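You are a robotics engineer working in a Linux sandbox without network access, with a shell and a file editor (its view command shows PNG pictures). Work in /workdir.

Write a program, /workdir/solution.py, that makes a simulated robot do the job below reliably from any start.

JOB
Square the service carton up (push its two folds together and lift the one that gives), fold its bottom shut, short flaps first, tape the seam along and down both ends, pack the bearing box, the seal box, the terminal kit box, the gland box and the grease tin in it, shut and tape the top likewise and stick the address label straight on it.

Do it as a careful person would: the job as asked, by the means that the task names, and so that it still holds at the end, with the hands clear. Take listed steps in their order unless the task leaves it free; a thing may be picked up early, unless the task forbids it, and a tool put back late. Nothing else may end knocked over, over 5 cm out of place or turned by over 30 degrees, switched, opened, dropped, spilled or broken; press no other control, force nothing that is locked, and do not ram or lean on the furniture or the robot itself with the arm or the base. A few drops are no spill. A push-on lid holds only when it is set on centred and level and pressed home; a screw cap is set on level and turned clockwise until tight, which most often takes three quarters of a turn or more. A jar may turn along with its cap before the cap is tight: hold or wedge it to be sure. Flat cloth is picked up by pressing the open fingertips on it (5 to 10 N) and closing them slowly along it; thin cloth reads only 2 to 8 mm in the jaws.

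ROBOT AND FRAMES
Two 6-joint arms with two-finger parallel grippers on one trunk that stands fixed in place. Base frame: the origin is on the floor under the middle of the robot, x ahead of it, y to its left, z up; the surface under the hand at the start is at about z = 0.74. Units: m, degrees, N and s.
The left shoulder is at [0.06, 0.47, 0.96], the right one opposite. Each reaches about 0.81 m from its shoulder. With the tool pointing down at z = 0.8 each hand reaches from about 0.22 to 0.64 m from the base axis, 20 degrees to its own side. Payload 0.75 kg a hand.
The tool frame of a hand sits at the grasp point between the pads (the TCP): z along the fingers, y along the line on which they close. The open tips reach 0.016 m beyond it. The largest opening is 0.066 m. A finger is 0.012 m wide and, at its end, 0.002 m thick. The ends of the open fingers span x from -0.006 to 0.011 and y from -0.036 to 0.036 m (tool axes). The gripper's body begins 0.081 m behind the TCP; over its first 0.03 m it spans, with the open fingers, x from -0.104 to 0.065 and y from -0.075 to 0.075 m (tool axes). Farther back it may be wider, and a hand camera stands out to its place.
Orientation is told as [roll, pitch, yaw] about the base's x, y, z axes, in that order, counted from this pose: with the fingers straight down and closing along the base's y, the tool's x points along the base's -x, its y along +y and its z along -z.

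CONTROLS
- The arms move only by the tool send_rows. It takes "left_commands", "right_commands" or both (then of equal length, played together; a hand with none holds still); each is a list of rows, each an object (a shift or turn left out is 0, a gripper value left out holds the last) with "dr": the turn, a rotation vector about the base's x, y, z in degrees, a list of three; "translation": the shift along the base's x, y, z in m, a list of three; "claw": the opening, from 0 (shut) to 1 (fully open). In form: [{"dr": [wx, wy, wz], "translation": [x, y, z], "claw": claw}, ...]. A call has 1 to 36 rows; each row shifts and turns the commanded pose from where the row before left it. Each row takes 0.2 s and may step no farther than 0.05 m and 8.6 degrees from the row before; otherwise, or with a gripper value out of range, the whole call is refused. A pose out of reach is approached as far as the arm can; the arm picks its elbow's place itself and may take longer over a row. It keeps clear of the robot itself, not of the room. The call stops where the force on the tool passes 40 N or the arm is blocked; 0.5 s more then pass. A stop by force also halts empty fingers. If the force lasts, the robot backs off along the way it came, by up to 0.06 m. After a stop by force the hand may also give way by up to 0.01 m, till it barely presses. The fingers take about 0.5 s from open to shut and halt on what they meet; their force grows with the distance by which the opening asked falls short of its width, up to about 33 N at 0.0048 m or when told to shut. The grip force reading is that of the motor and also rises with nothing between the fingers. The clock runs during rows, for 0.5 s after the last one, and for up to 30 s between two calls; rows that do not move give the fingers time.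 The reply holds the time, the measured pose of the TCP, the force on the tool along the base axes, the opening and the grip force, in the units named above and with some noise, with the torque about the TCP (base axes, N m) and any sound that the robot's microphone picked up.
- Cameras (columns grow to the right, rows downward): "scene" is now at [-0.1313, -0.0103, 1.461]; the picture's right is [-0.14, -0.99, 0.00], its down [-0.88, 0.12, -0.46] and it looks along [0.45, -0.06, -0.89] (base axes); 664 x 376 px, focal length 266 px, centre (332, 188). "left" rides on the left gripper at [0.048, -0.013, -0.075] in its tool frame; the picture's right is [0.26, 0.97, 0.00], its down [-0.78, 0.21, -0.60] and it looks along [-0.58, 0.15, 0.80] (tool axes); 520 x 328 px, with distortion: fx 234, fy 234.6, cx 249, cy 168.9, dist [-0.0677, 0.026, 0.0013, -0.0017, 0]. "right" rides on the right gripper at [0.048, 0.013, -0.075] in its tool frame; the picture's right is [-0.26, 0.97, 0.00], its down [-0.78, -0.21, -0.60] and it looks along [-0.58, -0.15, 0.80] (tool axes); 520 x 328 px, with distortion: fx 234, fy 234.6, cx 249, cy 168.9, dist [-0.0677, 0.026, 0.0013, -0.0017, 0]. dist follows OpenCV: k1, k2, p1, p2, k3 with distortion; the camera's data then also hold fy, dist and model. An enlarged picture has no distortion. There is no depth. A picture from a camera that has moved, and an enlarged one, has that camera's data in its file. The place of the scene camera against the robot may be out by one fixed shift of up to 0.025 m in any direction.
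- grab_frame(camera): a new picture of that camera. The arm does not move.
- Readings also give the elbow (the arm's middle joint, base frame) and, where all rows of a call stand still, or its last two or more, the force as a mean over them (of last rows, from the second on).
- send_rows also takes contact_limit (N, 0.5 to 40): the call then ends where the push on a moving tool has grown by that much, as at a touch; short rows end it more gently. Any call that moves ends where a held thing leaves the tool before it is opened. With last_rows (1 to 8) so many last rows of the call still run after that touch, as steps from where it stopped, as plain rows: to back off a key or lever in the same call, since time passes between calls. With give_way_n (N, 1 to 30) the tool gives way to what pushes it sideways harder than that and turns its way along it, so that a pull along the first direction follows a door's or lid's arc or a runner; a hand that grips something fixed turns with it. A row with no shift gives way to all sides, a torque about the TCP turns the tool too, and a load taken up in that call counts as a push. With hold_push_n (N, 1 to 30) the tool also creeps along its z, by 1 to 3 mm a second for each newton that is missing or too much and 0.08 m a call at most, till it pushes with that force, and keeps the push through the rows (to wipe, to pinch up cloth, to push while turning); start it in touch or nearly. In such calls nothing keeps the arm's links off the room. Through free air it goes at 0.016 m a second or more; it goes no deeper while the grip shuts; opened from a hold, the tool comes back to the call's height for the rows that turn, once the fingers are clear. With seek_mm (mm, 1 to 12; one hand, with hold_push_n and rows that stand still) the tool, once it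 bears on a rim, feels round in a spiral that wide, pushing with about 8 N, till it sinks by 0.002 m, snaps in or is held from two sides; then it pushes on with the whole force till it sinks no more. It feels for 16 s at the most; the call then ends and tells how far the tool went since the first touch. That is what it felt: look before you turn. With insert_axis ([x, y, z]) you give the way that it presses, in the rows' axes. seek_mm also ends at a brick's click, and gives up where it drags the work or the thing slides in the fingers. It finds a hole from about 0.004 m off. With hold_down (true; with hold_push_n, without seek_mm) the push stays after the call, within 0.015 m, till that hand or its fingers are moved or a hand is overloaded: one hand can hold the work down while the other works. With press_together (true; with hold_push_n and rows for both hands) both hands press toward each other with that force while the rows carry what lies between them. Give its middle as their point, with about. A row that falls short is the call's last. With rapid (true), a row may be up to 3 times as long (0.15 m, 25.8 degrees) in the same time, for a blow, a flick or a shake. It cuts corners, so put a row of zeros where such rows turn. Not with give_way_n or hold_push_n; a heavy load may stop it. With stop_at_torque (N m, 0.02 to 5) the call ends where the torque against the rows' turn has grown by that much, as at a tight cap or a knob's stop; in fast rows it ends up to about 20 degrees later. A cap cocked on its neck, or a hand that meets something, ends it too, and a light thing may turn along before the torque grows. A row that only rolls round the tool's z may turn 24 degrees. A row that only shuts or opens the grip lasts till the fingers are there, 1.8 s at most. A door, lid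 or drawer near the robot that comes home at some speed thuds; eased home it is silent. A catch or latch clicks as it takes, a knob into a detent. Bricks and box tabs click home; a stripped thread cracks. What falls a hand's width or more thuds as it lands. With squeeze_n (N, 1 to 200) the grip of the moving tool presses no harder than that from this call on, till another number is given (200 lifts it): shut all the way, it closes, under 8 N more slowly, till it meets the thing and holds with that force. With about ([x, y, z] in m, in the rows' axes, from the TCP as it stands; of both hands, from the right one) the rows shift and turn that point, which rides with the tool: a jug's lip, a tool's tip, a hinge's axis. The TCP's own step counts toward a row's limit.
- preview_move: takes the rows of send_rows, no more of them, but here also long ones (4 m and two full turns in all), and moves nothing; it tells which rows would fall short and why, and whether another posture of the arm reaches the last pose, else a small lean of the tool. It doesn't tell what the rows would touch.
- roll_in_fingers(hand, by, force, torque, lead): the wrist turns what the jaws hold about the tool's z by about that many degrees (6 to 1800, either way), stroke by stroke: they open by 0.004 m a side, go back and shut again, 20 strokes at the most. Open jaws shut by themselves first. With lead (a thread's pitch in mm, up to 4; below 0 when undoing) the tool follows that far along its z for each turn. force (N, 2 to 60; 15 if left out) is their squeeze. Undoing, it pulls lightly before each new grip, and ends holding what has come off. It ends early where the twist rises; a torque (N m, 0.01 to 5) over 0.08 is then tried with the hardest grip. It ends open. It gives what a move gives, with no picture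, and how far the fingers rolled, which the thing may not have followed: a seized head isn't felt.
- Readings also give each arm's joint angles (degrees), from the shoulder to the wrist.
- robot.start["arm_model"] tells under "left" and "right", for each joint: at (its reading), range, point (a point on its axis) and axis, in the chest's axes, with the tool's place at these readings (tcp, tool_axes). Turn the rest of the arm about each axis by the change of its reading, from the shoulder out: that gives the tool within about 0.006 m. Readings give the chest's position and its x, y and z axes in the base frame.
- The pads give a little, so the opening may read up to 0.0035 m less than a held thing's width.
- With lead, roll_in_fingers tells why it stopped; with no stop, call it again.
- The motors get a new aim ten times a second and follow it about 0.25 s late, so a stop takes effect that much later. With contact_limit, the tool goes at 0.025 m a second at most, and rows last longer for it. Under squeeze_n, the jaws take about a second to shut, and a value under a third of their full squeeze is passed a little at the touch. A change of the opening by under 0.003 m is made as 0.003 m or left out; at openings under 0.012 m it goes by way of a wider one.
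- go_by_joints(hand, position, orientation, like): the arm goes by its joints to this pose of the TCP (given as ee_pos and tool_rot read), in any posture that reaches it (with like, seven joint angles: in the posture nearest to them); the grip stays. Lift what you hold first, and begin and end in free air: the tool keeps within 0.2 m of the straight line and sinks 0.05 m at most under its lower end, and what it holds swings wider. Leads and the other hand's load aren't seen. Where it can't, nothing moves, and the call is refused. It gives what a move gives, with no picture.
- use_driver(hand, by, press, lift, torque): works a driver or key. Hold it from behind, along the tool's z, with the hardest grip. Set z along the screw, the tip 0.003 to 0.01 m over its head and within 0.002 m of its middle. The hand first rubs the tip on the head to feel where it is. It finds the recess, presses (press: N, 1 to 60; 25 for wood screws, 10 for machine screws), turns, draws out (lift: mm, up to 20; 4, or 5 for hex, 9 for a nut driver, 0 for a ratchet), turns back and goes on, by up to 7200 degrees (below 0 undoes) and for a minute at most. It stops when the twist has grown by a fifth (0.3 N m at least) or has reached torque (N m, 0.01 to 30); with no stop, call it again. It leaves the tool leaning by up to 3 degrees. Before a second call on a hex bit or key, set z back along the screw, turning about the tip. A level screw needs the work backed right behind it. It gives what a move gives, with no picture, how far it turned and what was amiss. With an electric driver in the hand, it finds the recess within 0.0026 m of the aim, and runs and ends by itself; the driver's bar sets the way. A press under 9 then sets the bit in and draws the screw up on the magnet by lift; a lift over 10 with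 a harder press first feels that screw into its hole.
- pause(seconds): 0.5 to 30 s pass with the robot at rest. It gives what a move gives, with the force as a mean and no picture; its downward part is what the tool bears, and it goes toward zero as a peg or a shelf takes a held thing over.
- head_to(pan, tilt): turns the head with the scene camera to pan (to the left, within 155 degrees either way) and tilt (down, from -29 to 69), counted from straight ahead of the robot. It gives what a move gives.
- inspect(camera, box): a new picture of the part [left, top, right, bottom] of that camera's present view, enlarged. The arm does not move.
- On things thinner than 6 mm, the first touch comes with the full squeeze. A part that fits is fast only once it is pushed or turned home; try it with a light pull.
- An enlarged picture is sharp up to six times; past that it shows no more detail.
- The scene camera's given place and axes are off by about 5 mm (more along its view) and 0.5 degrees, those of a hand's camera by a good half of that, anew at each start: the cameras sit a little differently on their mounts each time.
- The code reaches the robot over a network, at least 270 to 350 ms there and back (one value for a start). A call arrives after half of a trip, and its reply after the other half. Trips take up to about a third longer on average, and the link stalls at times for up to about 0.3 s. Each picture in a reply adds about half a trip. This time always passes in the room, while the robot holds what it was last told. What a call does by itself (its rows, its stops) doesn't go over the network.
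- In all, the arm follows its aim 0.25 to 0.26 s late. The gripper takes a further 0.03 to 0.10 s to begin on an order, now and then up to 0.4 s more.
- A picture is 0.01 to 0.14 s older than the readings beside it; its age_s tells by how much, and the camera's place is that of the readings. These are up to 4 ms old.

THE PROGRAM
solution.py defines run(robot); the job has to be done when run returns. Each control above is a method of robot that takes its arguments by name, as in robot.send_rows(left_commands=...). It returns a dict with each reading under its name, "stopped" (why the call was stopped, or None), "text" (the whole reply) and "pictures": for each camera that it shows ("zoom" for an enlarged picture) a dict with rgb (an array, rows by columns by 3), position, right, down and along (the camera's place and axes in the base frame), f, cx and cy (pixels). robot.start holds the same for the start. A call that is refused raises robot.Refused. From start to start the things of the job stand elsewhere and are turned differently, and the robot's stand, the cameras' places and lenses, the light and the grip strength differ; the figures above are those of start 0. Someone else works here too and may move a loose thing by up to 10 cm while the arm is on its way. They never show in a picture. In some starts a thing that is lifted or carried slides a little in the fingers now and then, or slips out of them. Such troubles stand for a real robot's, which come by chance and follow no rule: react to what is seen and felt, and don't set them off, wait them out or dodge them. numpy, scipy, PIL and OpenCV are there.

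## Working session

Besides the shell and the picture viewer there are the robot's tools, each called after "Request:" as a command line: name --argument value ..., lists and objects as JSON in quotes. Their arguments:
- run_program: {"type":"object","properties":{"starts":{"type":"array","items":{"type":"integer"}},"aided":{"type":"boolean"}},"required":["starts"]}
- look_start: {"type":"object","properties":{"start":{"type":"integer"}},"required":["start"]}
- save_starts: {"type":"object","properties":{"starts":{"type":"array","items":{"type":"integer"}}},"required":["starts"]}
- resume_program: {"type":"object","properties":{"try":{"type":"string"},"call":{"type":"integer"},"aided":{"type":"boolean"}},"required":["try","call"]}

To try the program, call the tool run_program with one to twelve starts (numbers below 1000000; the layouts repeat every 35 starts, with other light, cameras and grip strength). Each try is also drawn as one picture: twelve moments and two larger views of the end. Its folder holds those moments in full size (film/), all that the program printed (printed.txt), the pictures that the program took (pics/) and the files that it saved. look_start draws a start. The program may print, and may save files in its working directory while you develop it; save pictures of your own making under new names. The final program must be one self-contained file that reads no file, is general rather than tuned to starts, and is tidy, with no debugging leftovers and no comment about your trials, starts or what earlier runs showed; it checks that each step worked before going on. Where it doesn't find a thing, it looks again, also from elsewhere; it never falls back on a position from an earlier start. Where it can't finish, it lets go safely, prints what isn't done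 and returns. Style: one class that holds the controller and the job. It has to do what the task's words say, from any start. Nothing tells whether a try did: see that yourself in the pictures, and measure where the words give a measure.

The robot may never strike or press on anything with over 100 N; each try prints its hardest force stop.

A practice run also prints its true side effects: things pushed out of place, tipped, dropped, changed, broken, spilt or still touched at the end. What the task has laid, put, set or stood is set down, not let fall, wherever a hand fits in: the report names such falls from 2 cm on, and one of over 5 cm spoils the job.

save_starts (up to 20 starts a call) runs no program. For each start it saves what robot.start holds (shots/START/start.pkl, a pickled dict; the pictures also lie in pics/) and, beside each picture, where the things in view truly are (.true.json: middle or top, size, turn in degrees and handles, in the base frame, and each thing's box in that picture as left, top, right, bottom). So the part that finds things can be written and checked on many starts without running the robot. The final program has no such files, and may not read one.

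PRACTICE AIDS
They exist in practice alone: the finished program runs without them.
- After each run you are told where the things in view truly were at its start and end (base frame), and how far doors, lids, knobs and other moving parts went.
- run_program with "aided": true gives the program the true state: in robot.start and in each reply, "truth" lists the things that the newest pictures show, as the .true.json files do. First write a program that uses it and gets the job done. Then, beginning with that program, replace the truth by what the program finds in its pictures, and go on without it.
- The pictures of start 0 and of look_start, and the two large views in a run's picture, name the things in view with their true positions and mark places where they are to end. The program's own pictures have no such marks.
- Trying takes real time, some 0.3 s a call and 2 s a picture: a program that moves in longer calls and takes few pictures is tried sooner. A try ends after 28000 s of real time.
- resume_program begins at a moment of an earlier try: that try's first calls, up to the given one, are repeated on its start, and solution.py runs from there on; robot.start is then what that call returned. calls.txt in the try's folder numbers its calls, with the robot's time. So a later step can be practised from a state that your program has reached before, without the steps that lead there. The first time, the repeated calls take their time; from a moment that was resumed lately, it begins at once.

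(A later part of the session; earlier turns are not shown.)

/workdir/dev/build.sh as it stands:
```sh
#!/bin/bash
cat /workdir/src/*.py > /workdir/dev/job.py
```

```bash
cd /workdir; cat src/30_erect.py; python3 dev/go.py 095_start7 8 -l 12
```

```text
    # ---- The carton ----

    def on_carton(self, point, rotation, force=ZERO, offset=TIP):
        """A waypoint given in the carton's axes."""
        turn = rz(self.carton[2])
        return at(spot(self.carton) + turn @ point, turn @ rotation, turn @ force, offset)

    def on_flap(self, wall, angle, rotation, radius=.06, gap=.005, push=0., aside=ZERO, offset=TIP):
        """A waypoint off the outer face of an upper flap that is folded in by `angle`."""
        c, s = cos_sin(angle)
        normal = wall * c + Z * s
        point = crease(wall, self.rim) + (Z * c - wall * s) * radius + normal * gap + aside
        return self.on_carton(point, rotation, -normal * push, offset)

    def carton_point(self, hand, offset=TIP):
        """Where a point of the tool is, in the carton's axes."""
        point, rotation = self.pose(hand)
        return (point + rotation @ offset - spot(self.carton)) @ rz(self.carton[2])

    def stretched(self, hand):
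        return shifted(self.true_pose(hand, vec(0, -27, 140, 0, 12 * self.bend[hand], 0)))

    def lookout(self, hand):
        if self.bend[hand] < 0:
            return self.stretched(hand)
        return facing(hand, vec(.27, .33 * SIDE[hand], 1.17), spot(self.site, .08))

    def park(self, *hands):
        self.travel(**{hand: self.lookout(hand) for hand in hands or HANDS}, claw=1)

    def flip_wrist(self, hand):
        self.travel(**{hand: self.stretched(hand)})
        self.bend[hand] *= -1
        self.restart_arm(hand, self.stretched(hand))

    def find_carton(self, shape, guess, doubt, hands=HANDS):
        """Updates the carton's place from the lookouts, and gives the values that set its shape.

        The hands' cameras are the surer ones, so the scene camera's error is tuned along with it.
        """
        def model(values):
            self.error['scene'] = values[-6:].reshape(2, 3)
            return placed(shape(values[3:-6]), values), [self.corrected(view) for view in views]

        self.park(*hands)
        scene_error = self.error['scene']
        for reach in (20, 35):
            views = [self.snap('scene', self.zoom_box(spot(self.carton, .1), .22)), *map(self.snap, hands)]
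            values = fit_outline(model, np.r_[self.carton, guess, scene_error.ravel()],
                                 np.r_[.02, .02, 6, doubt, SCENE_DOUBT.ravel() * .4], WARM, reach)
            outline, views = model(values)
            shares = sorted(confirmed(view, outline, WARM) for view in views)
            self.drawn('carton', views, outline, values[:-6], shares)  #dev
            if shares[1] > .35:
                self.carton, self.shape = values[:3], shape(values[3:-6])
                return values[3:-6]
            self.error['scene'] = scene_error
            self.carton = self.search(self.look('scene'), shape(guess), tan, self.carton, (.2, .2),
                                      self.carton[2] + np.arange(-40, 41, 4))[0]
        raise Trouble('the carton is not seen as it should be')

    def find_again(self):
        self.find_carton(lambda _: self.shape, [], [])

    def find_standing(self, short, long, doubt=12, hands=HANDS):
        self.flaps = self.find_carton(lambda flaps: standing_carton(self.rim, flaps),
                                      np.r_[short, short, np.broadcast_to(long, 2)], [doubt] * 4, hands)

    def bulk(self):
        """The carton as an obstacle."""
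        corners = np.concatenate(self.shape)
        return moved(self.carton, *(corners.min(0) + corners.max(0))[:2] / 2), np.r_[np.ptp(corners, axis=0)[:2], corners[:, 2].max()]

    def lies_flat(self):
        return self.bulk()[1][2] < .02

    def find_flat(self):
        self.overview = self.snap('scene')
        place, match = self.search(self.corrected(self.overview), flat_carton(), tan, vec(.45, 0), (.35, .6),
                                   range(-135, -44, 3), .004)
        self.log('flat', place, match)  #dev
        if match < .4:
            raise Trouble('the flat carton is not in sight')
        return place

    def find_edge(self):
        """The bench's front edge, where its light top ends."""
        view, xs = self.corrected(self.overview), np.arange(.37, .19, -.004)
        rows = sample(view['rgb'], project(view, block(xs, np.arange(-.55, .55, .01), [BENCH]).reshape(len(xs), -1, 3)))
        light = np.nanpercentile(rows.mean(2), 60, axis=1)
        return next((x for x, here in zip(xs, light) if here < .85 * light[0]), xs[-1])

    def calibrate(self):
        """Learns the arms' and the cameras' errors from pictures of the flat carton."""
        for hand in HANDS:
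            self.restart_arm(hand, at(vec(.25, .45 * SIDE[hand], 1.08), aim(-30 * SIDE[hand], 15)))
        self.call('head_to', pan=0, tilt=55)
        place = self.find_flat()
        middle = placed([vec([[.085, 0, .01]])], place)[0][0]
        views = [self.snap('scene', self.zoom_box(middle, .2))]
        for hand in HANDS:
            for pose in self.calibration_poses(hand, middle):
                self.travel(**{hand: pose}, claw=1, rest=3)
                views.append(self.snap(hand))
            self.park(hand)
        self.carton, shares = self.fit_errors(place, views)
        self.edge = self.find_edge()
        self.log('calibrated', self.carton, self.edge, np.round(shares, 2), self.error)  #dev
        if shares[0] < .4 or np.median(shares) < .5:
            raise Trouble('the pictures of the flat carton do not agree')

    def backing(self, point, lean=8, force=ZERO):
        """The left hand's waypoint that has its shut fingers behind the left fold."""
        skew = (-86 - self.carton[2]) * (lean - 8) / 44
        return self.on_carton(point, spin(X * max(0, 16 - lean / 2)) @ aim(skew, lean), force)

    def squaring(self, stop, fold, angle, force, slid=0., lean=8, height=0., press=0., gap=0.):
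        """Both hands' waypoints when the carton has opened by `angle`, from where they met its two folds."""
        push, up_wall = -unit(X * .41 + swing(angle)) * force, vec(1 / np.tan(np.radians(angle)), 0, 1) * height
        return (self.backing(stop + X * (slid - gap) + up_wall, lean, -push * X * (gap == 0) - Z * 8 * (height == 0)),
                self.on_carton(fold + X * slid + swing(angle), aim(180, 20, 90), push - Z * press, PUSHING_PAD))

    def squaring_stages(self, slide):
        """On the way the carton is slid to the right, so that the left hand can lean away from the rising wall."""
        room = max(slide, .11)
        return [(42, 5), (48, 4, .01, 10, .004), (54, 4, .04, 18, .006), (64, 3, .08, 31, .009), (77, 3, .11, 44, .011),
                (86, 3, room, 52, .012), (88, 2.5, room, 52, .012, 12), (88, 2.5, room, 52, .016, 12, .012),
                (88, 2.5, room, 38, .07, 12, .012), (88, 2.5, room, 38, .07, 12), (88, 2.5, room, 38, .07),
                (88, 2.5, slide, 38, .07), (102, 2.5, slide, 38, .07), (102, 1, slide, 38, .07, 7)]

    def plan_squaring(self):
        """The best line to push the folds along and the way to slide the carton, with their cost and the space they take."""
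        plans, least = [], np.clip(self.carton[1] + .045, .02, .17)
        for line, slide in product((0, -.018, .018, -.036, .036), (least, min(least + .035, .17))):
            ways = list(zip(*(self.squaring(vec(-.13, line, 0), vec(.3, line, 0), *stage)
                              for stage in [(2, 0), *self.squaring_stages(slide)[1::2]])))
            wall = block([slide - .124], np.arange(-.136, .137, .017), np.arange(0, .125, .015))
            wall[:, 0] -= wall[:, 2] * 1.07
            space = np.r_[swept(ways[0], 0), swept(ways[1], .04), placed([wall], self.carton)[0]]
            strain = sum(max(self.strain(hand, pose) for pose in way) for hand, way in zip(HANDS, ways))
            strain += max(0, self.carton[2] + 82) / 100 + max(0, slide - self.carton[1] - .11)      # in standing it up
            cost = self.crowding(space, .012) + strain + (abs(line) + slide - least) / 10
            plans.append(Plan(cost, line, slide, space))
        return min(plans, key=lambda plan: plan.cost)

    def place_for_squaring(self):
        """Where the flat carton is best squared up: where it lies, unless that is cramped."""
        def cost(place):
            self.carton = place
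            rim = placed([block(np.linspace(-.122, .292, 20), np.linspace(-.137, .137, 14), [0])], place)[0]
            return self.plan_squaring().cost + self.crowding(rim, .008) + .02 + np.linalg.norm((place - start) * (1, 1, .002)) / 5

        start, best = self.carton, self.plan_squaring().cost
        places = block(np.maximum(start[0] - vec(0, .03, .06), self.edge + .11), start[1] + vec(-.03, 0, .025, .05), (start[2], -90))
        costs = [cost(place) for place in places] if best > .035 else [best]
        self.carton = start
        return places[np.argmin(costs)] if min(costs) < best else start

    def drag_flat(self, end):
        """Slides the flat carton under one fingertip of each hand."""
        def on_top(place, height=0.):
            turn = rz(place[2])
            return [at(spot(place, .009 + height) + turn @ vec(.06 - .14 * SIDE[hand], -.03, 0),
                       turn @ aim(90 - 90 * SIDE[hand], 20, -90 * SIDE[hand]), -Z * 6 * (height == 0)) for hand in HANDS]

        self.travel(*on_top(self.carton, .08), claw=0)
        self.move(*on_top(self.carton, .015), speed=.06)
        self.settle(*HANDS)
        self.move(*on_top(self.carton), rows=4)
        self.move(*on_top(end), speed=.02, turning=8)
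        self.settle(*HANDS, rounds=1, along=(X, Y))
        self.move(*on_top(end, .08), speed=.05)
        self.carton = end
        self.find_again()

    def make_room(self):
        """Chooses where the work is to be done, and moves aside the goods that lie in its way."""
        for _ in range(8):
            self.survey(LEFT, GOODS[LEFT] + [LABEL])
            self.survey(RIGHT, GOODS[RIGHT])
            self.site = min(block([max(self.edge + .075, SITE[0])], (-.05, -.04, -.03, -.02), SITE[2:]),
                            key=lambda site: self.crowding(spot(site)[None], SWEEP + .004) + abs(site[1] - SITE[1]))
            spaces = [(spot(self.site)[None], SWEEP)]
            if self.lies_flat():
                if (place := self.place_for_squaring()) is not self.carton:
                    self.log('drag', self.carton, place)  #dev
                    self.drag_flat(place)
                    continue
                _, self.push_line, self.slide, space = self.plan_squaring()
                self.log('plan', self.push_line, self.slide, {k: c for k, o in self.obstacles.items() if (c := clearance(space, [o])) < .02})  #dev
                spaces.append((space, .004))
            goods = [(hand, item) for hand in HANDS for item in GOODS[hand]
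                     if any(clearance(points, [self.obstacles[item.name]]) < margin for points, margin in spaces)]
            self.log('site', self.site, [item.name for _, item in goods])  #dev
            if not goods:
                return
            self.put_aside(*goods[0])
        raise Trouble('there is no room for the carton')

    def square_up(self):
        """Pushes the two folds together, lifts the right one and takes it well past square, as the card springs back."""
        def beside_folds(height):
            return [shifted(pose, Z * height)
                    for pose in self.squaring(vec(-.13, self.push_line, 0), vec(.3, self.push_line, 0), 2, 0)]

        def opened(*stage):
            return self.squaring(stop, fold, *stage)

        def corner(angle, force=0., press=0.):
            return self.on_carton(fold + swing(angle) + vec(self.slide + .004, 0, -.002), spin(X * 20) @ aim(180, 6, 90),
                                  -X * force - Z * press, vec(0, -OPENING / 2, .016))

        def span():
            return np.linalg.norm(self.carton_point(RIGHT, PUSHING_PAD) - self.carton_point(LEFT))

        self.travel(*beside_folds(.09), claw={LEFT: 1, RIGHT: .6}, rest=3)
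        views = [self.look(hand) for hand in HANDS]
        self.carton, share = self.locate(self.shape, self.carton, views, doubt=(.005, .005, 1))
        self.drawn('carton', views, placed(self.shape, self.carton), self.carton, share)  #dev
        if share < .4:
            raise Trouble('the flat carton has been moved')
        u = rz(self.carton[2]) @ X
        self.move(*beside_folds(.08), claw={LEFT: 0}, rest=3)
        self.settle(*HANDS)
        self.lower(*HANDS, by=.055)
        self.settle(*HANDS)
        self.lower(*HANDS, by=.015)
        self.feel(*HANDS)
        beside, stop = self.goal[RIGHT], self.carton_point(LEFT)
        self.log('bench', stop, self.carton_point(RIGHT, PUSHING_PAD))  #dev
        if max(stop[2], self.carton_point(RIGHT, PUSHING_PAD)[2]) > .006:
            raise Trouble('the fingers have not got down to the bench')
        for hover in (.009, .0105, .0075, .009, .012, .006):
            self.move(self.backing(stop, force=-Z * 5), shifted(beside, Z * hover))
            self.settle(RIGHT)
            for _ in range(14):
                self.shift(right=-u * .004, speed=.03)
                self.settle(RIGHT, rounds=1, along=(Y, Z))
                if self.lag(RIGHT) @ u < -.006:
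                    break
            stop, fold = self.carton_point(LEFT), self.carton_point(RIGHT, PUSHING_PAD)
            self.move(*opened(2, 16), rows=4, sliding=0)
            flat = span()
            self.note('pushed', stop, fold, flat, picture=False)  #dev
            for angle, force in ((6, 18), (13, 15), (20, 11), (30, 7)):
                self.move(*opened(angle, force), rows=4, speed=.05)
            self.note('angle', angle, span() - flat, self.carton_point(RIGHT, PUSHING_PAD) - fold - swing(angle))  #dev
            if -.017 < span() - flat < -.006:
                break
            self.move(*opened(2, 6), speed=.05)
            self.move(right=shifted(beside, Z * .03))
        else:
            raise Trouble('the carton does not open')
        for stage in self.squaring_stages(self.slide):
            self.move(*opened(*stage), rows=4, speed=.035, turning=20)
            if stage[0] in (64, 86, 102): self.note('open', stage[0])  #dev
        self.move(right=corner(103, 1, 8), claw=1, rows=3)
        self.shift(left=Z * .06 - u * .14)
        self.move(right=[corner(110, 1, 5), corner(120, 0, 4), corner(130, 0, 4), corner(137, 0, 5)], rows=3, speed=.05)
        self.call('pause', seconds=5)
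        self.note('over')  #dev
        self.move(right=[corner(angle) for angle in (127, 117, 107, 97)], speed=.06)
        self.shift(right=u * .02 + Z * .03)
        self.shift(right=u * .06 + Z * .05)
        self.carton = moved(self.carton, self.slide)
        self.slant, = self.find_carton(lambda slant: lying_carton(ON_ITS_SIDE, *slant), [8], [10])
        if abs(self.slant) > 30:
            raise Trouble('the carton has not stayed open')

    def tip_up(self, half, upright, lean, above, spread):
        """Takes the lying carton by the two upright flaps that point at the robot, and stands it on its far end.

        The hands lean by `lean` and grip `above` the middle. They spread the flaps on the way, to spare the wrists.
        """
        start = self.carton

        def holding(hand, tip, lift=0., back=0., slant=0.):
            c, s = cos_sin(tip)
            along, body = spin(Y * slant) @ Z, spin(-X * tip)
            flap, toward = (spin(along * SIDE[hand] * -np.interp(tip, (30, 80), (first, spread))) @ -Y
                            for first in (0, 7 * (hand == LEFT)))
            fingers = -toward * cos_sin(lean)[1] - along * cos_sin(lean)[0]
            across = unit(np.cross(along, fingers))
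            point = vec((.002 - half[0]) * SIDE[hand], .09 - half[1], 0) + flap * .059 + along * above - fingers * back
            middle = vec(np.radians(slant) * half[2], 0, half[2] * c + half[1] * s + lift)
            place = start + (upright - start) * (min(1, tip / 35), min(1, tip / 35), tip / 90)
            return at(spot(place) + rz(place[2]) @ (middle + body @ point),
                      rz(place[2]) @ body @ np.c_[np.cross(across, fingers), across, fingers])

        def both(*stages, **options):
            self.move(*([holding(hand, *stage) for stage in stages] for hand in HANDS), **options)

        self.travel(*(holding(hand, 0, .03, .07, self.slant) for hand in HANDS), claw=.8)
        both((0, 0, .06, self.slant))
        self.settle(*HANDS)
        both((0, 0, 0, self.slant), speed=.06)
        self.settle(*HANDS)
        self.grip(0, *HANDS)
        self.note('gripped', self.opening(LEFT), self.opening(RIGHT))  #dev
        self.load = dict.fromkeys(HANDS, (.6, ZERO))
        both((0, .04), speed=.08)
        both((15, .04), (30, .04), (45, .04), (60, .03), (75, .025), (90, .02), turning=30)
        self.load = dict.fromkeys(HANDS, (0, ZERO))
        self.note('stood', self.opening(LEFT), self.opening(RIGHT))  #dev
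        both((90, 0), speed=.04)
        self.feel(*HANDS, lag=.003)
        self.grip(.5, *HANDS)
        for out, up in ((spread / 1300, .035), (.05, .02)):
            self.shift(vec(0, out, up), vec(0, -out, up))
        self.carton, self.slant = upright, 0

    def stand_up(self):
        """Stands the open carton bottom up on its top flaps."""
        self.tip_up(ON_ITS_SIDE, vec(max(self.site[0] - .015, self.edge + .1), self.site[1] + .015, -90), 62, .04, 40)
        self.find_standing(-15, 0)

    def fold_short_flaps(self, deepest):
        """Folds both at once, and holds them far past square until their creases have set."""
        def flaps(angle, push=0.):
            lean = np.interp(angle, (0, 60, 90, 145), (8, 20, 28, 18))
            radius = np.interp(angle, (-45, -20, 0, 30, 60), (.095, .072, .06, .056, .054))     # keeps the carton down
            return [self.on_flap(-X * SIDE[hand], angle, aim(90 - 90 * SIDE[hand], lean), radius, push=push) for hand in HANDS]

        self.travel(*(shifted(waypoint, Z * .06) for waypoint in flaps(-45)), claw=1)
        self.move(*flaps(-45))
        self.settle(*HANDS)
        for angle in (-30, -15, 0, 15, 30, 45, 60, 75, 90, 105, 120, (120 + deepest) / 2, deepest):
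            self.move(*flaps(angle, np.interp(angle, (-30, 0, 90, 145), (0, 2.5, 3, 4.5))), speed=.05, rows=2)
            if angle in (90, 120): self.note('short', angle)  #dev
            if angle > 50:
                self.settle(*HANDS, along=[Y])      # the grippers only just pass between the long flaps
        self.call('pause', seconds=20)
        self.note('short')  #dev
        for angle in (120, 90, 70, 50):
            self.move(*flaps(angle, 2 * (angle > 90)), speed=.08)
        self.shift(vec(0, .04, .07), vec(0, -.04, .07))

    def fold_short_bottom_flaps(self):
        self.fold_short_flaps(146)
        self.find_standing(90, 0, 5)

    def turn_lengthwise(self):
        """Takes the carton by its front flap and turns it till the seam points away from the robot."""
        def holding(share, lift=0.):
            place = self.carton + (self.site - self.carton) * share
            return at(spot(place, self.rim + .056 + lift) - rz(place[2]) @ Y * HALF_CARTON[1], aim(place[2], -15 * (1 - share)))

        self.travel(right=holding(0, .05), claw=.7)
        self.settle(RIGHT)
        self.move(right=holding(0), speed=.06)
        self.grip(0, RIGHT)
        self.move(right=[holding(share, .005) for share in np.linspace(0, 1, 7)] + [holding(1)], turning=25)
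        self.grip(.6, RIGHT)
        self.move(right=holding(1, .06))
        self.carton = self.site
        self.find_standing(90, 0, 5)

    def fold_long_flaps(self):
        """Folds one after the other, each while the other hand backs the carton up.

        A short flap that stands a little high jams one of them, until the other one has pressed it down.
        """
        rotations = {LEFT: aim(-90, 55), RIGHT: aim(90, 45)}

        def flap(hand, angle, radius=.066, gap=.004, push=0.):
            return self.on_flap(Y * SIDE[hand], angle, rotations[hand], radius, gap, push)

        def fold(hand, other, height):
            self.move(**{hand: flap(hand, 0, gap=.02), other: flap(other, 0, height, .022)})
            self.settle(*HANDS)
            for angle, push in ((0, 0), (15, 6), (30, 6), (50, 5), (70, 4), (86, 4)):
                self.move(**{hand: flap(hand, angle, push=push), other: flap(other, 0, height, .003, push * cos_sin(angle)[0])},
                          speed=.04, rows=3)
                if angle in (30, 86): self.note('long', angle)  #dev
                if np.linalg.norm(self.lag(hand)) > .018:
                    break
            self.move(**{hand: [flap(hand, angle * share) for share in (.8, .45)] + [flap(hand, 0, gap=.02)],
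                         other: flap(other, 0, height, .022)})
            return angle > 80

        self.travel(flap(LEFT, 0, .1, .06), flap(RIGHT, 0, .11, .06))
        folded = fold(LEFT, RIGHT, .025 if self.rim == RIM_ON_FLAPS else -.012)
        if not (fold(RIGHT, LEFT, -.012) and (folded or fold(LEFT, RIGHT, -.012))):
            raise Trouble('a long flap is jammed')
        self.move(flap(LEFT, 0, .1, .04), flap(RIGHT, 0, .1, .04), speed=.1)
        self.find_standing(90, 48)

    def hold_flaps(self):
        """Brings both long flaps down and leaves the left hand's fingers on them, one on each."""
        def left(angle, gap=.008, push=0.):
            return self.on_flap(Y, angle, aim(0, 40), .06, gap, push, vec(-.03, -OPENING / 2, 0))

        def right(angle, radius=.06, gap=.008, push=0.):
            return self.on_flap(-Y, angle, aim(90, 45), radius, gap, push, X * .07)

        self.travel(shifted(left(45, .04), Z * .03), right(0, .1, .03), claw={LEFT: 1, RIGHT: .4})
        self.move(left(45, .04), right(45, gap=.02))
        self.settle(*HANDS)
        self.move(right=[right(angle, push=(angle - 30) / 10) for angle in (45, 60, 75, 90)], speed=.05)
        self.move([left(angle, push=(angle - 30) / 6) for angle in (45, 60, 75, 90)], speed=.05)
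        self.move(right=[right(90, gap=.03), right(0, .1, .06)])
        self.settle(LEFT, along=[Y])
        self.note('held', self.carton_point(LEFT))  #dev
        self.shape, views = standing_carton(self.rim, [90] * 4), []
        for eye in placed([vec((.2, -.13, .13), (0, -.22, .2), (-.17, -.17, .17)) + Z * self.rim], self.carton)[0]:
            self.travel(right=facing(RIGHT, eye, spot(self.carton, self.rim - .02)), claw=1, rest=3)
            views.append(self.look(RIGHT))
        self.carton, share = self.locate(self.shape, self.carton, views, doubt=(.008, .008, 2))
        self.drawn('carton', views, placed(self.shape, self.carton), self.carton, [share, share])  #dev
        if share < .4:
            raise Trouble('the carton has been pushed away')
(260, 'send_rows', 'send_rows')
resume 095_start7 260
```

Request:
resume_program --try "095_start7" --call 260 --aided true

```text
start 7: the program ran to its end; ended at 778 s after 129 calls; force stops 4, the hardest at 40 N; side effects: sp carton back bottom is still touched; sp gun is still touched; picture: runs/102_start7/film.png
truly, at the start (base frame, m): service carton middle [0.382, -0.019, 0.742], turned -77.0 degrees; bearing box middle [0.423, 0.303, 0.757], turned 73.0 degrees; service carton inside top [0.338, -0.029, 0.828], turned -77.0 degrees; seal box middle [0.326, 0.26, 0.752], turned 171.0 degrees; terminal kit box middle [0.567, 0.087, 0.758], turned 3.0 degrees; gland box middle [0.33, 0.166, 0.756], turned 176.0 degrees; grease tin middle [0.308, -0.379, 0.758], turned -93.0 degrees; address label middle [0.512, 0.317, 0.815], turned -92.0 degrees; service carton back bottom flap middle [0.329, -0.206, 0.752], turned to 0.0 degrees (shut 90.0, open 0.0); service carton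 back wall middle [0.42, -0.184, 0.752], turned to 178.0 degrees (shut 90.0, open 0.0); service carton front bottom flap middle [0.29, -0.04, 0.742], turned to 0.0 degrees (shut 90.0, open 0.0); service carton left bottom flap middle [0.286, -0.005, 0.749], turned to 0.0 degrees (shut 90.0, open 0.0); service carton left wall middle [0.374, 0.015, 0.749], turned to 2.0 degrees (shut 90.0, open 0.0); service carton back top flap middle [0.512, -0.163, 0.752], turned to 0.0 degrees (shut 90.0, open 0.0); service carton front top flap middle [0.473, 0.002, 0.742], turned to 0.0 degrees (shut 90.0, open 0.0); service carton left top flap middle [0.461, 0.036, 0.749], turned to 0.0 degrees (shut 90.0, open 0.0)
truly, at the end (base frame, m): service carton middle [0.32, -0.066, 0.876], turned -32.0 degrees; bearing box middle [0.423, 0.303, 0.757], turned 73.0 degrees; service carton inside top [0.367, 0.008, 0.921], turned -32.0 degrees; seal box middle [0.326, 0.26, 0.752], turned 171.0 degrees; terminal kit box middle [0.567, 0.087, 0.758], turned 3.0 degrees; gland box middle [0.328, 0.181, 0.756], turned 180.0 degrees; grease tin middle [0.308, -0.379, 0.758], turned -93.0 degrees; address label middle [0.512, 0.317, 0.815], turned -92.0 degrees; service carton back bottom flap middle [0.396, 0.041, 0.927], turned to 90.3 degrees (shut 90.0, open 0.0); service carton back wall middle [0.419, 0.077, 0.876], turned to 92.3 degrees (shut 90.0, open 0.0); red tape gun middle [0.156, 0.142, 0.992], turned -33.0 degrees; service carton left bottom flap middle [0.303, 0.047, 0.922], turned to 92.2 degrees (shut 90.0, open 0.0); service carton right bottom flap middle [0.437, -0.035, 0.922], turned to 91.9 degrees (shut 90.0, open 0.0); service carton front bottom flap middle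 [0.344, -0.029, 0.927], turned to 90.2 degrees (shut 90.0, open 0.0); service carton left wall middle [0.267, 0.071, 0.876], turned to 87.7 degrees (shut 90.0, open 0.0); service carton back top flap middle [0.419, 0.077, 0.783], turned to 1.0 degrees (shut 90.0, open 0.0)
truly, parts that move: service carton back bottom flap turns from 90 (shut) to 0 (open) degrees: 0 at the start, 0 to 90.3 on the way, 90.3 at the end; service carton back wall turns from 90 (shut) to 0 (open) degrees: 178 at the start, 45 to 178 on the way, 92.3 at the end; service carton front bottom flap turns from 90 (shut) to 0 (open) degrees: 0 at the start, -0.4 to 90.4 on the way, 90.2 at the end; service carton left bottom flap turns from 90 (shut) to 0 (open) degrees: 0 at the start, -40.1 to 151.7 on the way, 92.2 at the end; service carton left wall turns from 90 (shut) to 0 (open) degrees: 2 at the start, 2 to 135 on the way, 87.7 at the end; service carton back top flap turns from 90 (shut) to 0 (open) degrees: 0 at the start, -3.8 to 3.8 on the way, 1 at the end; service carton front top flap turns from 90 (shut) to 0 (open) degrees: 0 at the start, -2.5 to 5.5 on the way, 1.3 at the end; service carton left top flap turns from 90 (shut) to 0 (open) degrees: 0 at the start, 0 to 0 on the way, 0 at the end
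TROUBLE 8 hold_flaps the carton has been pushed away
TROUBLE 10 tape_seam a move was cut short (stopped in row 11 (right hand): the force on the tool passed its limit at 40 N (the readings are from after the stop); the commanded pose is now the measured one)
```

```bash
cd /workdir; cat dev/sum.py | head -20; grep -v "^\[.*\] heard" runs/102_start7/dbg.txt | cut -c1-210 | tail -70; ls runs/102_start7/*.png
```

```text
"sum.py try [pattern]: one block per start with the notable log lines"
import sys,glob,re
pat=sys.argv[2] if len(sys.argv)>2 else r'TROUBLE|STOP|drag|aside|END|Error'
for d in sorted(glob.glob(f'/workdir/runs/{sys.argv[1]}*/'),key=lambda d:int(re.search(r'start(\d+)',d)[1])):
    step=''; print('==',d.split('/')[-2])
    try: L=open(d+'dbg.txt').read().split('\n')
    except Exception: continue
    for l in L:
        if 'STEP' in l: step=' '.join(l.split()[2:4])
        elif re.search(pat,l): print(f' ({step})',l[:int(sys.argv[3]) if len(sys.argv)>3 else 190])
[260] held [-33m -6m 193m] | lag 2 -1 2; -1 -2 -1; | [365m -33m 921m -25 90] bb=90 bt=1 fb=90 lb=92 rb=92 rw=88
[266] carton [368m -26m -25.2] [394m 394m] | [366m -31m 921m -25 90] bb=90 bt=1 fb=90 ft=3 lb=92 rb=92 rw=88
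[266] TROUBLE the carton has been pushed away [1205]
[267] STEP 8 hold_flaps t 557.1
[278] carton [370m 7m -32.9] [250m 531m 612m] | [366m 7m 921m -33 90] bb=53 fb=53 lb=92 rb=92 rw=88
[286] held [-33m -5m 193m] | lag 2 -2 2; -0 0 -1; | [366m 7m 921m -33 90] bb=90 fb=90 lb=92 rb=92 rw=88
[292] carton [369m 10m -32.3] [450m 450m] | [366m 7m 921m -32 90] bb=90 fb=90 lb=92 rb=92 rw=88
[292] STEP 9 take_gun t 608.8
[296] tape gun [617m -441m 2.1] 668m 968m | [476m -395m 769m 3 0]
[299] tape gun [622m -437m 2.4] 901m | [476m -395m 769m 3 0]
[307] gun gripped 24m | lag 3 -0 2; 1 0 1; | [366m 7m 921m -32 90] bb=90 fb=90 ft=1 lb=92 rb=92 rw=88
[313] tape gun [1m -0m -1m 12m -1.6 -1.8] 578m | [459m -310m 1041m 167 90]
[313] STEP 10 tape_seam t 659.3
[316] tape gun [0m 0m 0m 258m -159m -366m] 495m | [568m -117m 1001m 143 92]
[320] edge mine [139m -2m -50m] p109 true [145m 2m -52m] p107 [366m 6m -32] lag [3m 2m 4m] F9 op21.9
[323] roll 4m 2.6 mine [126m -4m -43m] p109 true [138m 1m -50m] p105 [366m 6m -32] lag [6m 4m -1m] F13 op22.1
[326] roll 8m 4.4 mine [124m -1m -43m] p109 true [138m 2m -50m] p104 [366m 6m -32] lag [4m 1m 0m] F8 op22.1
[329] roll 12m 4.8 mine [122m -1m -41m] p108 true [140m 4m -50m] p102 [366m 6m -32] lag [2m 1m -0m] F12 op22.3
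[331] roll 16m 4.3 mine [120m 0m -41m] p108 true [141m 4m -51m] p101 [366m 6m -32] lag [-0m -0m 0m] F22 op22.5
[334] roll 16m 3.5 mine [115m -0m -22m] p107 true [139m 4m -32m] p99 [366m 6m -32] lag [5m 0m 0m] F12 op23.0
[337] roll 20m 3.4 mine [114m 1m -19m] p106 true [139m 5m -28m] p98 [366m 6m -32] lag [2m -1m -1m] F21 op23.0
[340] roll 20m 3.5 mine [113m -1m -0m] p104 true [139m 3m -12m] p96 [366m 6m -32] lag [3m 1m -2m] F14 op23.0
[342] tape gun [2m -1m -1m 460m 1.3 1.7] 659m | [522m -89m 1083m 113 93]
[346] edge mine [110m -2m 19m] p97 true [114m -1m 18m] p97 [366m 6m -32] lag [-0m 2m 2m] F16 op21.9
[349] roll 0 8.2 mine [115m 0m 12m] p97 true [112m -0m 13m] p99 [366m 6m -32] lag [-5m -0m 2m] F11 op22.1
[352] roll 0 9.8 mine [93m 0m 11m] p97 true [91m -1m 13m] p99 [366m 6m -32] lag [-6m -0m 3m] F11 op22.1
[354] roll 0 7.2 mine [70m -1m 11m] p96 true [66m -2m 14m] p99 [366m 6m -32] lag [-6m 1m 3m] F15 op22.1
[357] roll 0 8.9 mine [44m 0m 10m] p97 true [42m 0m 13m] p99 [366m 6m -32] lag [-4m -0m 4m] F10 op22.1
[363] side | lag -2 1 -5; -4 1 4; | [366m 7m 921m -32 90] bb=90 fb=90 ft=1 lb=92 rb=92 rw=88
[364] tape gun [-1m 0m 0m -163m -1209m -2.9] 527m | [462m -53m 1072m 151 90]
[366] roll 0 8.7 mine [18m 1m 13m] p85 true [28m -1m 13m] p83 [366m 7m -32] lag [-8m -1m 1m] F14 op22.1
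[368] roll 0 10.7 mine [-11m -1m 9m] p68 true [6m -1m 14m] p63 [366m 7m -32] lag [-9m 1m 5m] F9 op21.9
[371] roll 3m 8.5 mine [-45m 0m 3m] p54 true [-28m 1m 13m] p49 [367m 8m -32] lag [-5m -0m 8m] F13 op22.1
[373] roll 5m 6.8 mine [-76m -1m -2m] p41 true [-58m -1m 14m] p34 [367m 8m -32] lag [-4m 1m 11m] F14 op22.1
[376] roll 6m 5.2 mine [-99m -1m -4m] p34 true [-82m 1m 13m] p27 [367m 8m -32] lag [-1m 1m 12m] F9 op22.1
[378] roll 7m 5.8 mine [-117m 0m -8m] p28 true [-101m 2m 14m] p21 [367m 8m -32] lag [-1m -0m 15m] F20 op22.3
[380] tape gun [-0m 0m 0m -62m 900m 3.1] 217m | [150m 145m 1019m -31 90]
[384] edge mine [-145m 2m -10m] p18 true [-141m -0m -7m] p18 [367m 8m -32] lag [2m -2m 2m] F18 op21.9
[385] STOP stopped in row 3 (right hand): the force on the tool passed its limit at 40 N (the readings are from after the stop); the commanded pose is now the measured one []
[386] STOP stopped in row 8 (right hand): the force on the tool passed its limit at 40 N (the readings are from after the stop); the commanded pose is now the measured one []
[387] STOP stopped in row 8 (right hand): the force on the tool passed its limit at 40 N (the readings are from after the stop); the commanded pose is now the measured one []
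[388] STOP stopped in row 11 (right hand): the force on the tool passed its limit at 40 N (the readings are from after the stop); the commanded pose is now the measured one []
[388] TROUBLE a move was cut short (stopped in row 11 (right hand): the force on the tool passed its limit at 40 N (the readings are from after the stop); the commanded pose is now the measured one) [1338 1306 
runs/102_start7/film.png
runs/102_start7/fit_0266_carton.png
runs/102_start7/fit_0278_carton.png
runs/102_start7/fit_0292_carton.png
runs/102_start7/fit_0296_tape.png
runs/102_start7/fit_0299_tape.png
runs/102_start7/fit_0313_tape.png
runs/102_start7/fit_0316_tape.png
runs/102_start7/fit_0342_tape.png
runs/102_start7/fit_0364_tape.png
runs/102_start7/fit_0380_tape.png
```

View /workdir/runs/102_start7/fit_0266_carton.png

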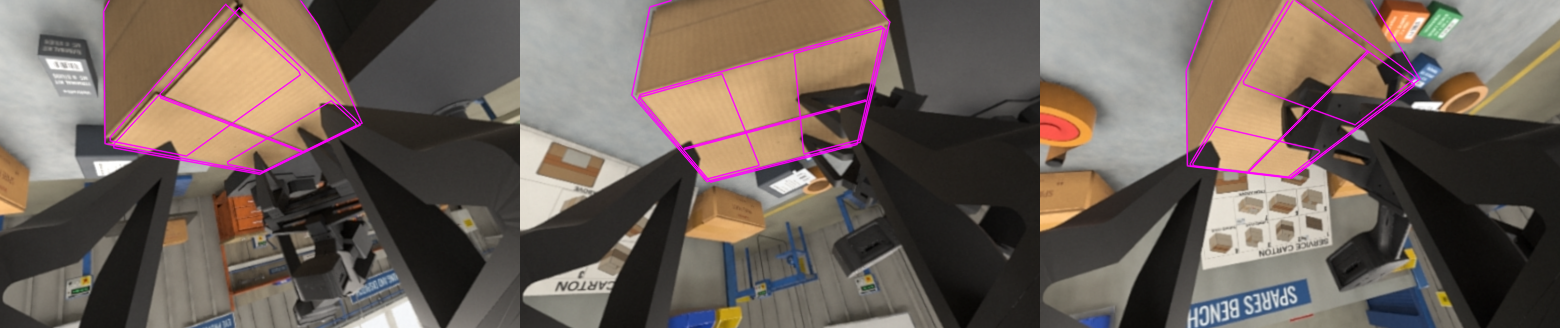

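View /workdir/runs/102_start7/film.png

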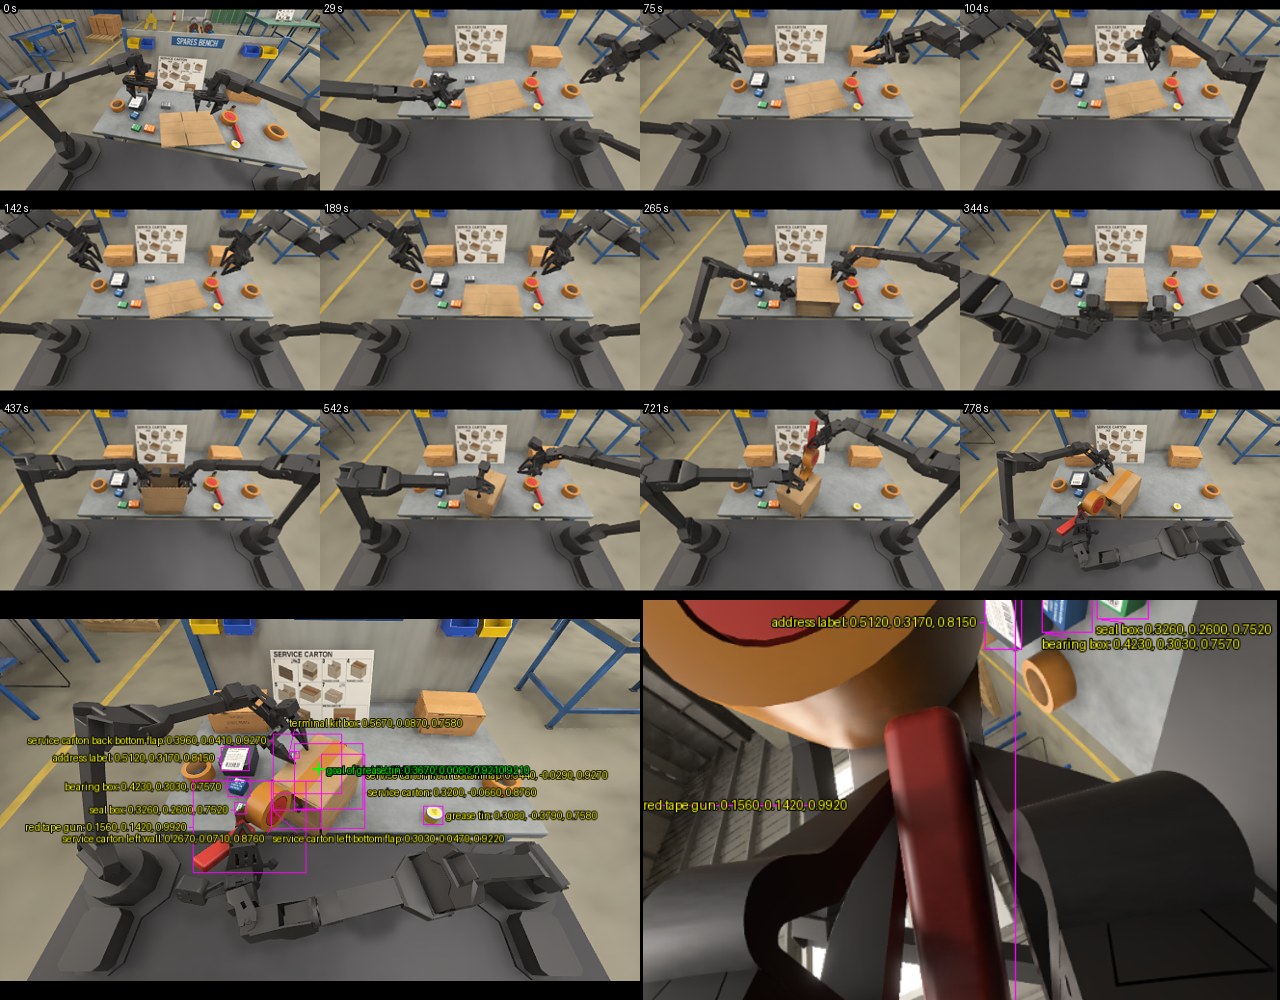

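```bash
cd /workdir; grep "heard" runs/102_start7/dbg.txt | tr '\n' ' ' | cut -c1-900; echo; tail -8 runs/102_start7/calls.txt | cut -c1-300; cat dev/harness.py | head -70
```

```text
[330] heard rip [335] heard rip [338] heard rip [347] heard rip [350] heard rip [353] heard rip [355] heard rip [365] heard rip [367] heard rip [369] heard rip, rip [372] heard rip [374] heard rip, rip [377] heard rip [385] heard rip 

382 765.8 s send_rows
383 767.1 s send_rows
384 767.5 s inspect
385 769.2 s send_rows
386 771.6 s send_rows
387 774.1 s send_rows
388 777.2 s send_rows
389 777.5 s grab_frame
"""Development only: records every call, and replays the first calls of an earlier try."""
import pickle, os, sys, numpy as np, cv2, json
class Mismatch(BaseException): pass
def pack(r):
    if not isinstance(r,dict): return r
    r=dict(r); P={}
    for c,p in r.get('pictures',{}).items():
        p=dict(p); p['rgb']=cv2.imencode('.png',np.ascontiguousarray(p['rgb']),[cv2.IMWRITE_PNG_COMPRESSION,1])[1].tobytes(); P[c]=p
    r['pictures']=P; return r
def unpack(r):
    if not isinstance(r,dict): return r
    r=dict(r); P={}
    for c,p in r.get('pictures',{}).items():
        p=dict(p); p['rgb']=cv2.imdecode(np.frombuffer(p['rgb'],'u1'),1); P[c]=p
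    r['pictures']=P; return r
def rundir(name):
    name=str(name)
    if os.path.isdir(name): return name
    import glob
    g=glob.glob('/workdir/runs/%s*'%(name.zfill(3)+'_' if name.isdigit() else name)); return sorted(g)[0]
def load(name):
    out=[]
    with open(rundir(name)+'/log.pkl','rb') as f:
        while True:
            try: out.append(pickle.load(f))
            except EOFError: return out
def same(a,b):
    if isinstance(a,dict): return isinstance(b,dict) and a.keys()==b.keys() and all(same(a[k],b[k]) for k in a)
    if isinstance(a,(list,tuple,np.ndarray)): return isinstance(b,(list,tuple,np.ndarray)) and len(a)==len(b) and all(same(x,y) for x,y in zip(a,b))
    if isinstance(a,(float,np.floating)): return abs(a-b)<2e-5
    return a==b
class OffRefused(Exception): pass
class Rec:
    def __init__(s,robot,replay=None,upto=0,strict=True):
        s._r=robot; s.n=0; s._log=load(replay) if replay else None; s._upto=upto if replay else 0; s._strict=strict
        s.Refused=robot.Refused if robot else OffRefused
        s._f=open('log.pkl','wb') if robot else None
        first=s._log[0] if replay else ('start',{},pack(robot.start))
        s.start=unpack(first[2]); s._w(first)
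    def _w(s,e):
        if s._f: pickle.dump(e,s._f); s._f.flush()
    def __getattr__(s,name):
        def call(**kw):
            s.n+=1
            if s.n<=s._upto:
                if s.n>=len(s._log): raise Mismatch(s.n-1,'end of log')
                e=s._log[s.n]
                if e[0]!=name or (s._strict and not same(e[1],kw)): raise Mismatch(s.n-1,name,e[0])
                s._w(e)
                if isinstance(e[2],str): raise s.Refused(e[2])
                return unpack(e[2])
            try: r=getattr(s._r,name)(**kw)
            except s._r.Refused as x:
                s._w((name,kw,str(x))); raise
            s._w((name,kw,pack(r))); return r
        return call
```

```bash
cd /workdir; cat dev/dry.py; cat dev/ed.py
```

```text
"""dry.py [-s n_synthetic] [-c] [starts]: kinematic dry run of all steps; reach, joint margins and (with -c) clearances."""
import sys,glob,json,subprocess,pickle,traceback; sys.path.insert(0,'/workdir/dev'); subprocess.run('/workdir/dev/build.sh')
from job import *
import job,synth
np.set_printoptions(precision=3,suppress=True,linewidth=250)
job.fit_print=lambda *a:(np.zeros(6),1); job.project=lambda v,p:p; job.sample=lambda im,p:np.ones(p.shape)*(1,1,-1 if len(p)==7 else 1)
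GUNPTS=np.concatenate(GUN.outline+[drum(0,0,.012,(.003,.055))]); HP={k:hand_points(k*.066/5) for k in range(6)}
def poster(pts,place):
    l=(pts-spot(place))@rz(place[2]); b=np.abs(l[:,:2])-(.21,.0965); return np.maximum(np.linalg.norm(np.maximum(b,0),axis=1)+np.minimum(b.max(1),0),(l[:,2]-.135-1.43*l[:,1])/1.745).min()
class Dry(Packer):
    def __init__(s,L,n=0):
        class R: start={h+k:v for h in HANDS for k,v in(('_ee_pos',[.3,.3*SIDE[h],1.05]),('_tool_rot',[0,0,0]))}
        Packer.__init__(s,R); s.L=dict(L); s.n=n; s.stat={}; s.near={}; s.step=''; s.jaws=dict.fromkeys(HANDS,1); s.said=[]; s.item=None; s.check=True
    def log(s,*a,**k):
        if a[0]=='aside': s.said.append(f'{s.step}: aside {a[1]} {a[2][:2]}->{a[3][:2]}')
        if a[0]=='drag': s.said.append(f'drag {a[1]} by {a[2]-a[1]}')
        if a[0]=='plan': s.plan='line %.3f slide %.2f '%a[1:3]+' '.join(f'{k[:7]}:{v*1e3:.0f}' for k,v in a[3].items())
        if a[0]=='label grasp' and a[1]<.003 or a[0].startswith('TROUBLE'): s.said.append(str(a))
    def note(s,*a,**k): pass
    drawn=roller=seen=measure_gun=measure_held=settle=thing=look=snap=zoom_box=zoom=note
    def roller_push(s,w): return 7
    def look(s,*a): return {'rgb':0}
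    zoom=look
    def find(s,thing): return s.L[thing.name]
    def reach_over(s,hand,thing,wp): p=s.L[thing.name]; s.travel(**{hand:wp(p)}); return p
    def call(s,*a,**k): return {}
    def pose(s,h): return s.goal[h][:2]
    def opening(s,h): return s.item.size[0] if s.item else .004
    def lead(s,h,w,way):
        q=s.joints(h,w); m=np.minimum(q-JOINT_LOW,JOINT_HIGH-q); m[4]=min(m[4],abs(q[4])); r=s.stat.setdefault((s.step,h),[0,999,0]); r[0]=max(r[0],stretch(h,w))
        if np.isnan(q).any() or m.min()<0: raise Trouble(f'{h} out of reach {w[0]} {stretch(h,w):.3f} {q.round()}')
        if m.min()<r[1]: r[1:3]=m.min(),(m.argmin()+1)*np.sign(q[m.argmin()]-60)
        return w[:2]
    def side_views(s,hand): s.park(hand); yield None
    def search_print(s,v,item,*a): return s.L[item.name],1
    def search(s,*a): return s.L['nominal']+(.05,.48,0),1
    def locate(s,shape,guess,*a,**k): return guess,1
    def locate_print(s,v,it,p): s.item=it; return p,1
    def feel(s,*hands,**k):
        if s.step=='square_up': s.shift(-Z*.01,-Z*.01)
    def set_down(s,hand,item,route):
        Packer.set_down(s,hand,item,route); p,R=s.goal[hand][:2]; o,A=s.in_hand; s.L[item.name]=vec(*(p+R@o)[:2],bearing((R@A)[:,0]))
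    def send(s,ticks,claws,options):
        for h in ticks[-1]:
            if claws.get(h) is not None: s.jaws[h]=claws[h]
            if s.check and h==RIGHT and 'gun' in s.step:
                for t in ticks: s.near[s.step,h,'bench']=min(s.near.get((s.step,h,'bench'),9),(t[h][0][0]+HP[1]@t[h][0][1].T)[:,2].min()-BENCH-.005)
            if s.check:
                ws=[t[h][0] for t in ticks[::2]+ticks[-1:]]; P=HP[round(s.jaws[h]*5)]; gun=h==RIGHT and s.load[h][0]>1.5
                if gun: P=np.r_[P,s.gun_in_hand[0]+GUNPTS@s.gun_in_hand[1].T]
                pts=np.concatenate([w[0]+P@w[1].T for w in ws]); pts=pts[pts[:,2]<1.02]
                if len(pts):
                    c={k:clearance(pts,[o]) for k,o in synth.obstacles(s.L).items() if k not in s.packed+['poster'] and not(s.item and k==s.item.name and ('pack' in s.step or 'room' in s.step)) and not(k[:3]=='gun' and ('gun' in s.step or s.step[:4]=='tape')) and not(k=='feeder' and 'take_label' in s.step)}
                    c['poster']=poster(pts,s.L['poster'])
                    for k,v in c.items(): s.near[s.step,h,k]=min(s.near.get((s.step,h,k),9),v)
            s.goal[h],s.last_way[h],s.command[h]=ticks[-1][h]
    def find_carton(s,shape,guess,doubt,hands=HANDS): s.park(*hands); s.shape=shape(vec(guess)); return vec(guess)
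    def calibrate(s):
        s.carton,s.edge=s.L['c'],max(.222,s.L['nominal'][0]-.195)
        for h in HANDS: s.goal[h]=s.lookout(h)
    def lag(s,h): return rz(s.carton[2])@X*-.007 if s.step.startswith('square') else ZERO
def one(a):
    n,L,check,first=a; s=Dry(L,n); s.check=check; s.plan=''
    for i,act in enumerate(x for _,*acts in s.steps() for x in acts):
        s.step=act.__name__+'T'*(i>21 and act.__name__ in('fold_long_flaps','hold_flaps','check_tape','take_gun','tape_seam','put_gun_back'))
        if first and i>first: break
        try: act()
        except Trouble as e: s.said.append(f'FAIL {s.step} {e} {[f.lineno for f in traceback.extract_tb(e.__traceback__)][1:3]}'); break
    return n,s.stat,s.near,s.said,f'site {s.site[:2]} '+s.plan
if __name__=='__main__':
    from multiprocessing import Pool
    a=sys.argv[1:]; opt=lambda k,d:(a.pop(a.index(k)+1),a.remove(k))[0] if k in a else d
    ns=int(opt('-s',0)); last=int(opt('-l',0)); check='-c' in a; quiet='-q' in a; only=[int(x) for x in a if x.isdigit()]
    Ls={100+i:synth.synthetic(i) for i in range(ns)} if ns else synth.real(); worst={}; near={}
    for n,stat,nr,said,plan in Pool(4).map(one,[(n,L,check,last) for n,L in Ls.items() if not only or n in only]):
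        if not quiet or any('FAIL' in x or 'TROUBLE' in x for x in said): print(n,'' if quiet else plan,'|',' ; '.join(said)[:330])
        for k,r in stat.items(): w=worst.setdefault(k,[(0,),(999,)]); w[0]=max(w[0],(round(r[0],3),n)); w[1]=min(w[1],(round(r[1]),int(r[2]),n))
        for k,v in nr.items():
            if v<.003: near.setdefault(k,[]).append((round(v*1e3),n))
    for k,w in worst.items():
        if w[0][0]>.555 or w[1][0]<7 or k[0][:4]=='tape': print(f'{k[0]:24}{k[1]:6}','stretch %.3f (%d)'%w[0],'margin %d q%d (%d)'%w[1])
    for k,v in near.items(): print('NEAR',*k,len(v),sorted(v)[:5])
"sub(a,b): replaces a unique text in src/*.py; between(a,b,new): from a up to b. Failures are reported, the rest goes on."
import glob
def _file(a,files):
    hit=[f for f in files or sorted(glob.glob('/workdir/src/*.py')) if a in open(f).read()]
    if len(hit)!=1 or open(hit[0]).read().count(a)!=1: print('FAILED',len(hit),repr(a[:90])); return None
    return hit[0]
def sub(a,b,f=None):
    f=_file(a,f and [f])
    if f: s=open(f).read(); open(f,'w').write(s.replace(a,b))
def between(a,b,new,f=None):
    f=_file(a,f and [f])
    if f: s=open(f).read(); i=s.index(a); j=s.index(b,i) if b else len(s); open(f,'w').write(s[:i]+new+s[j:])
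```

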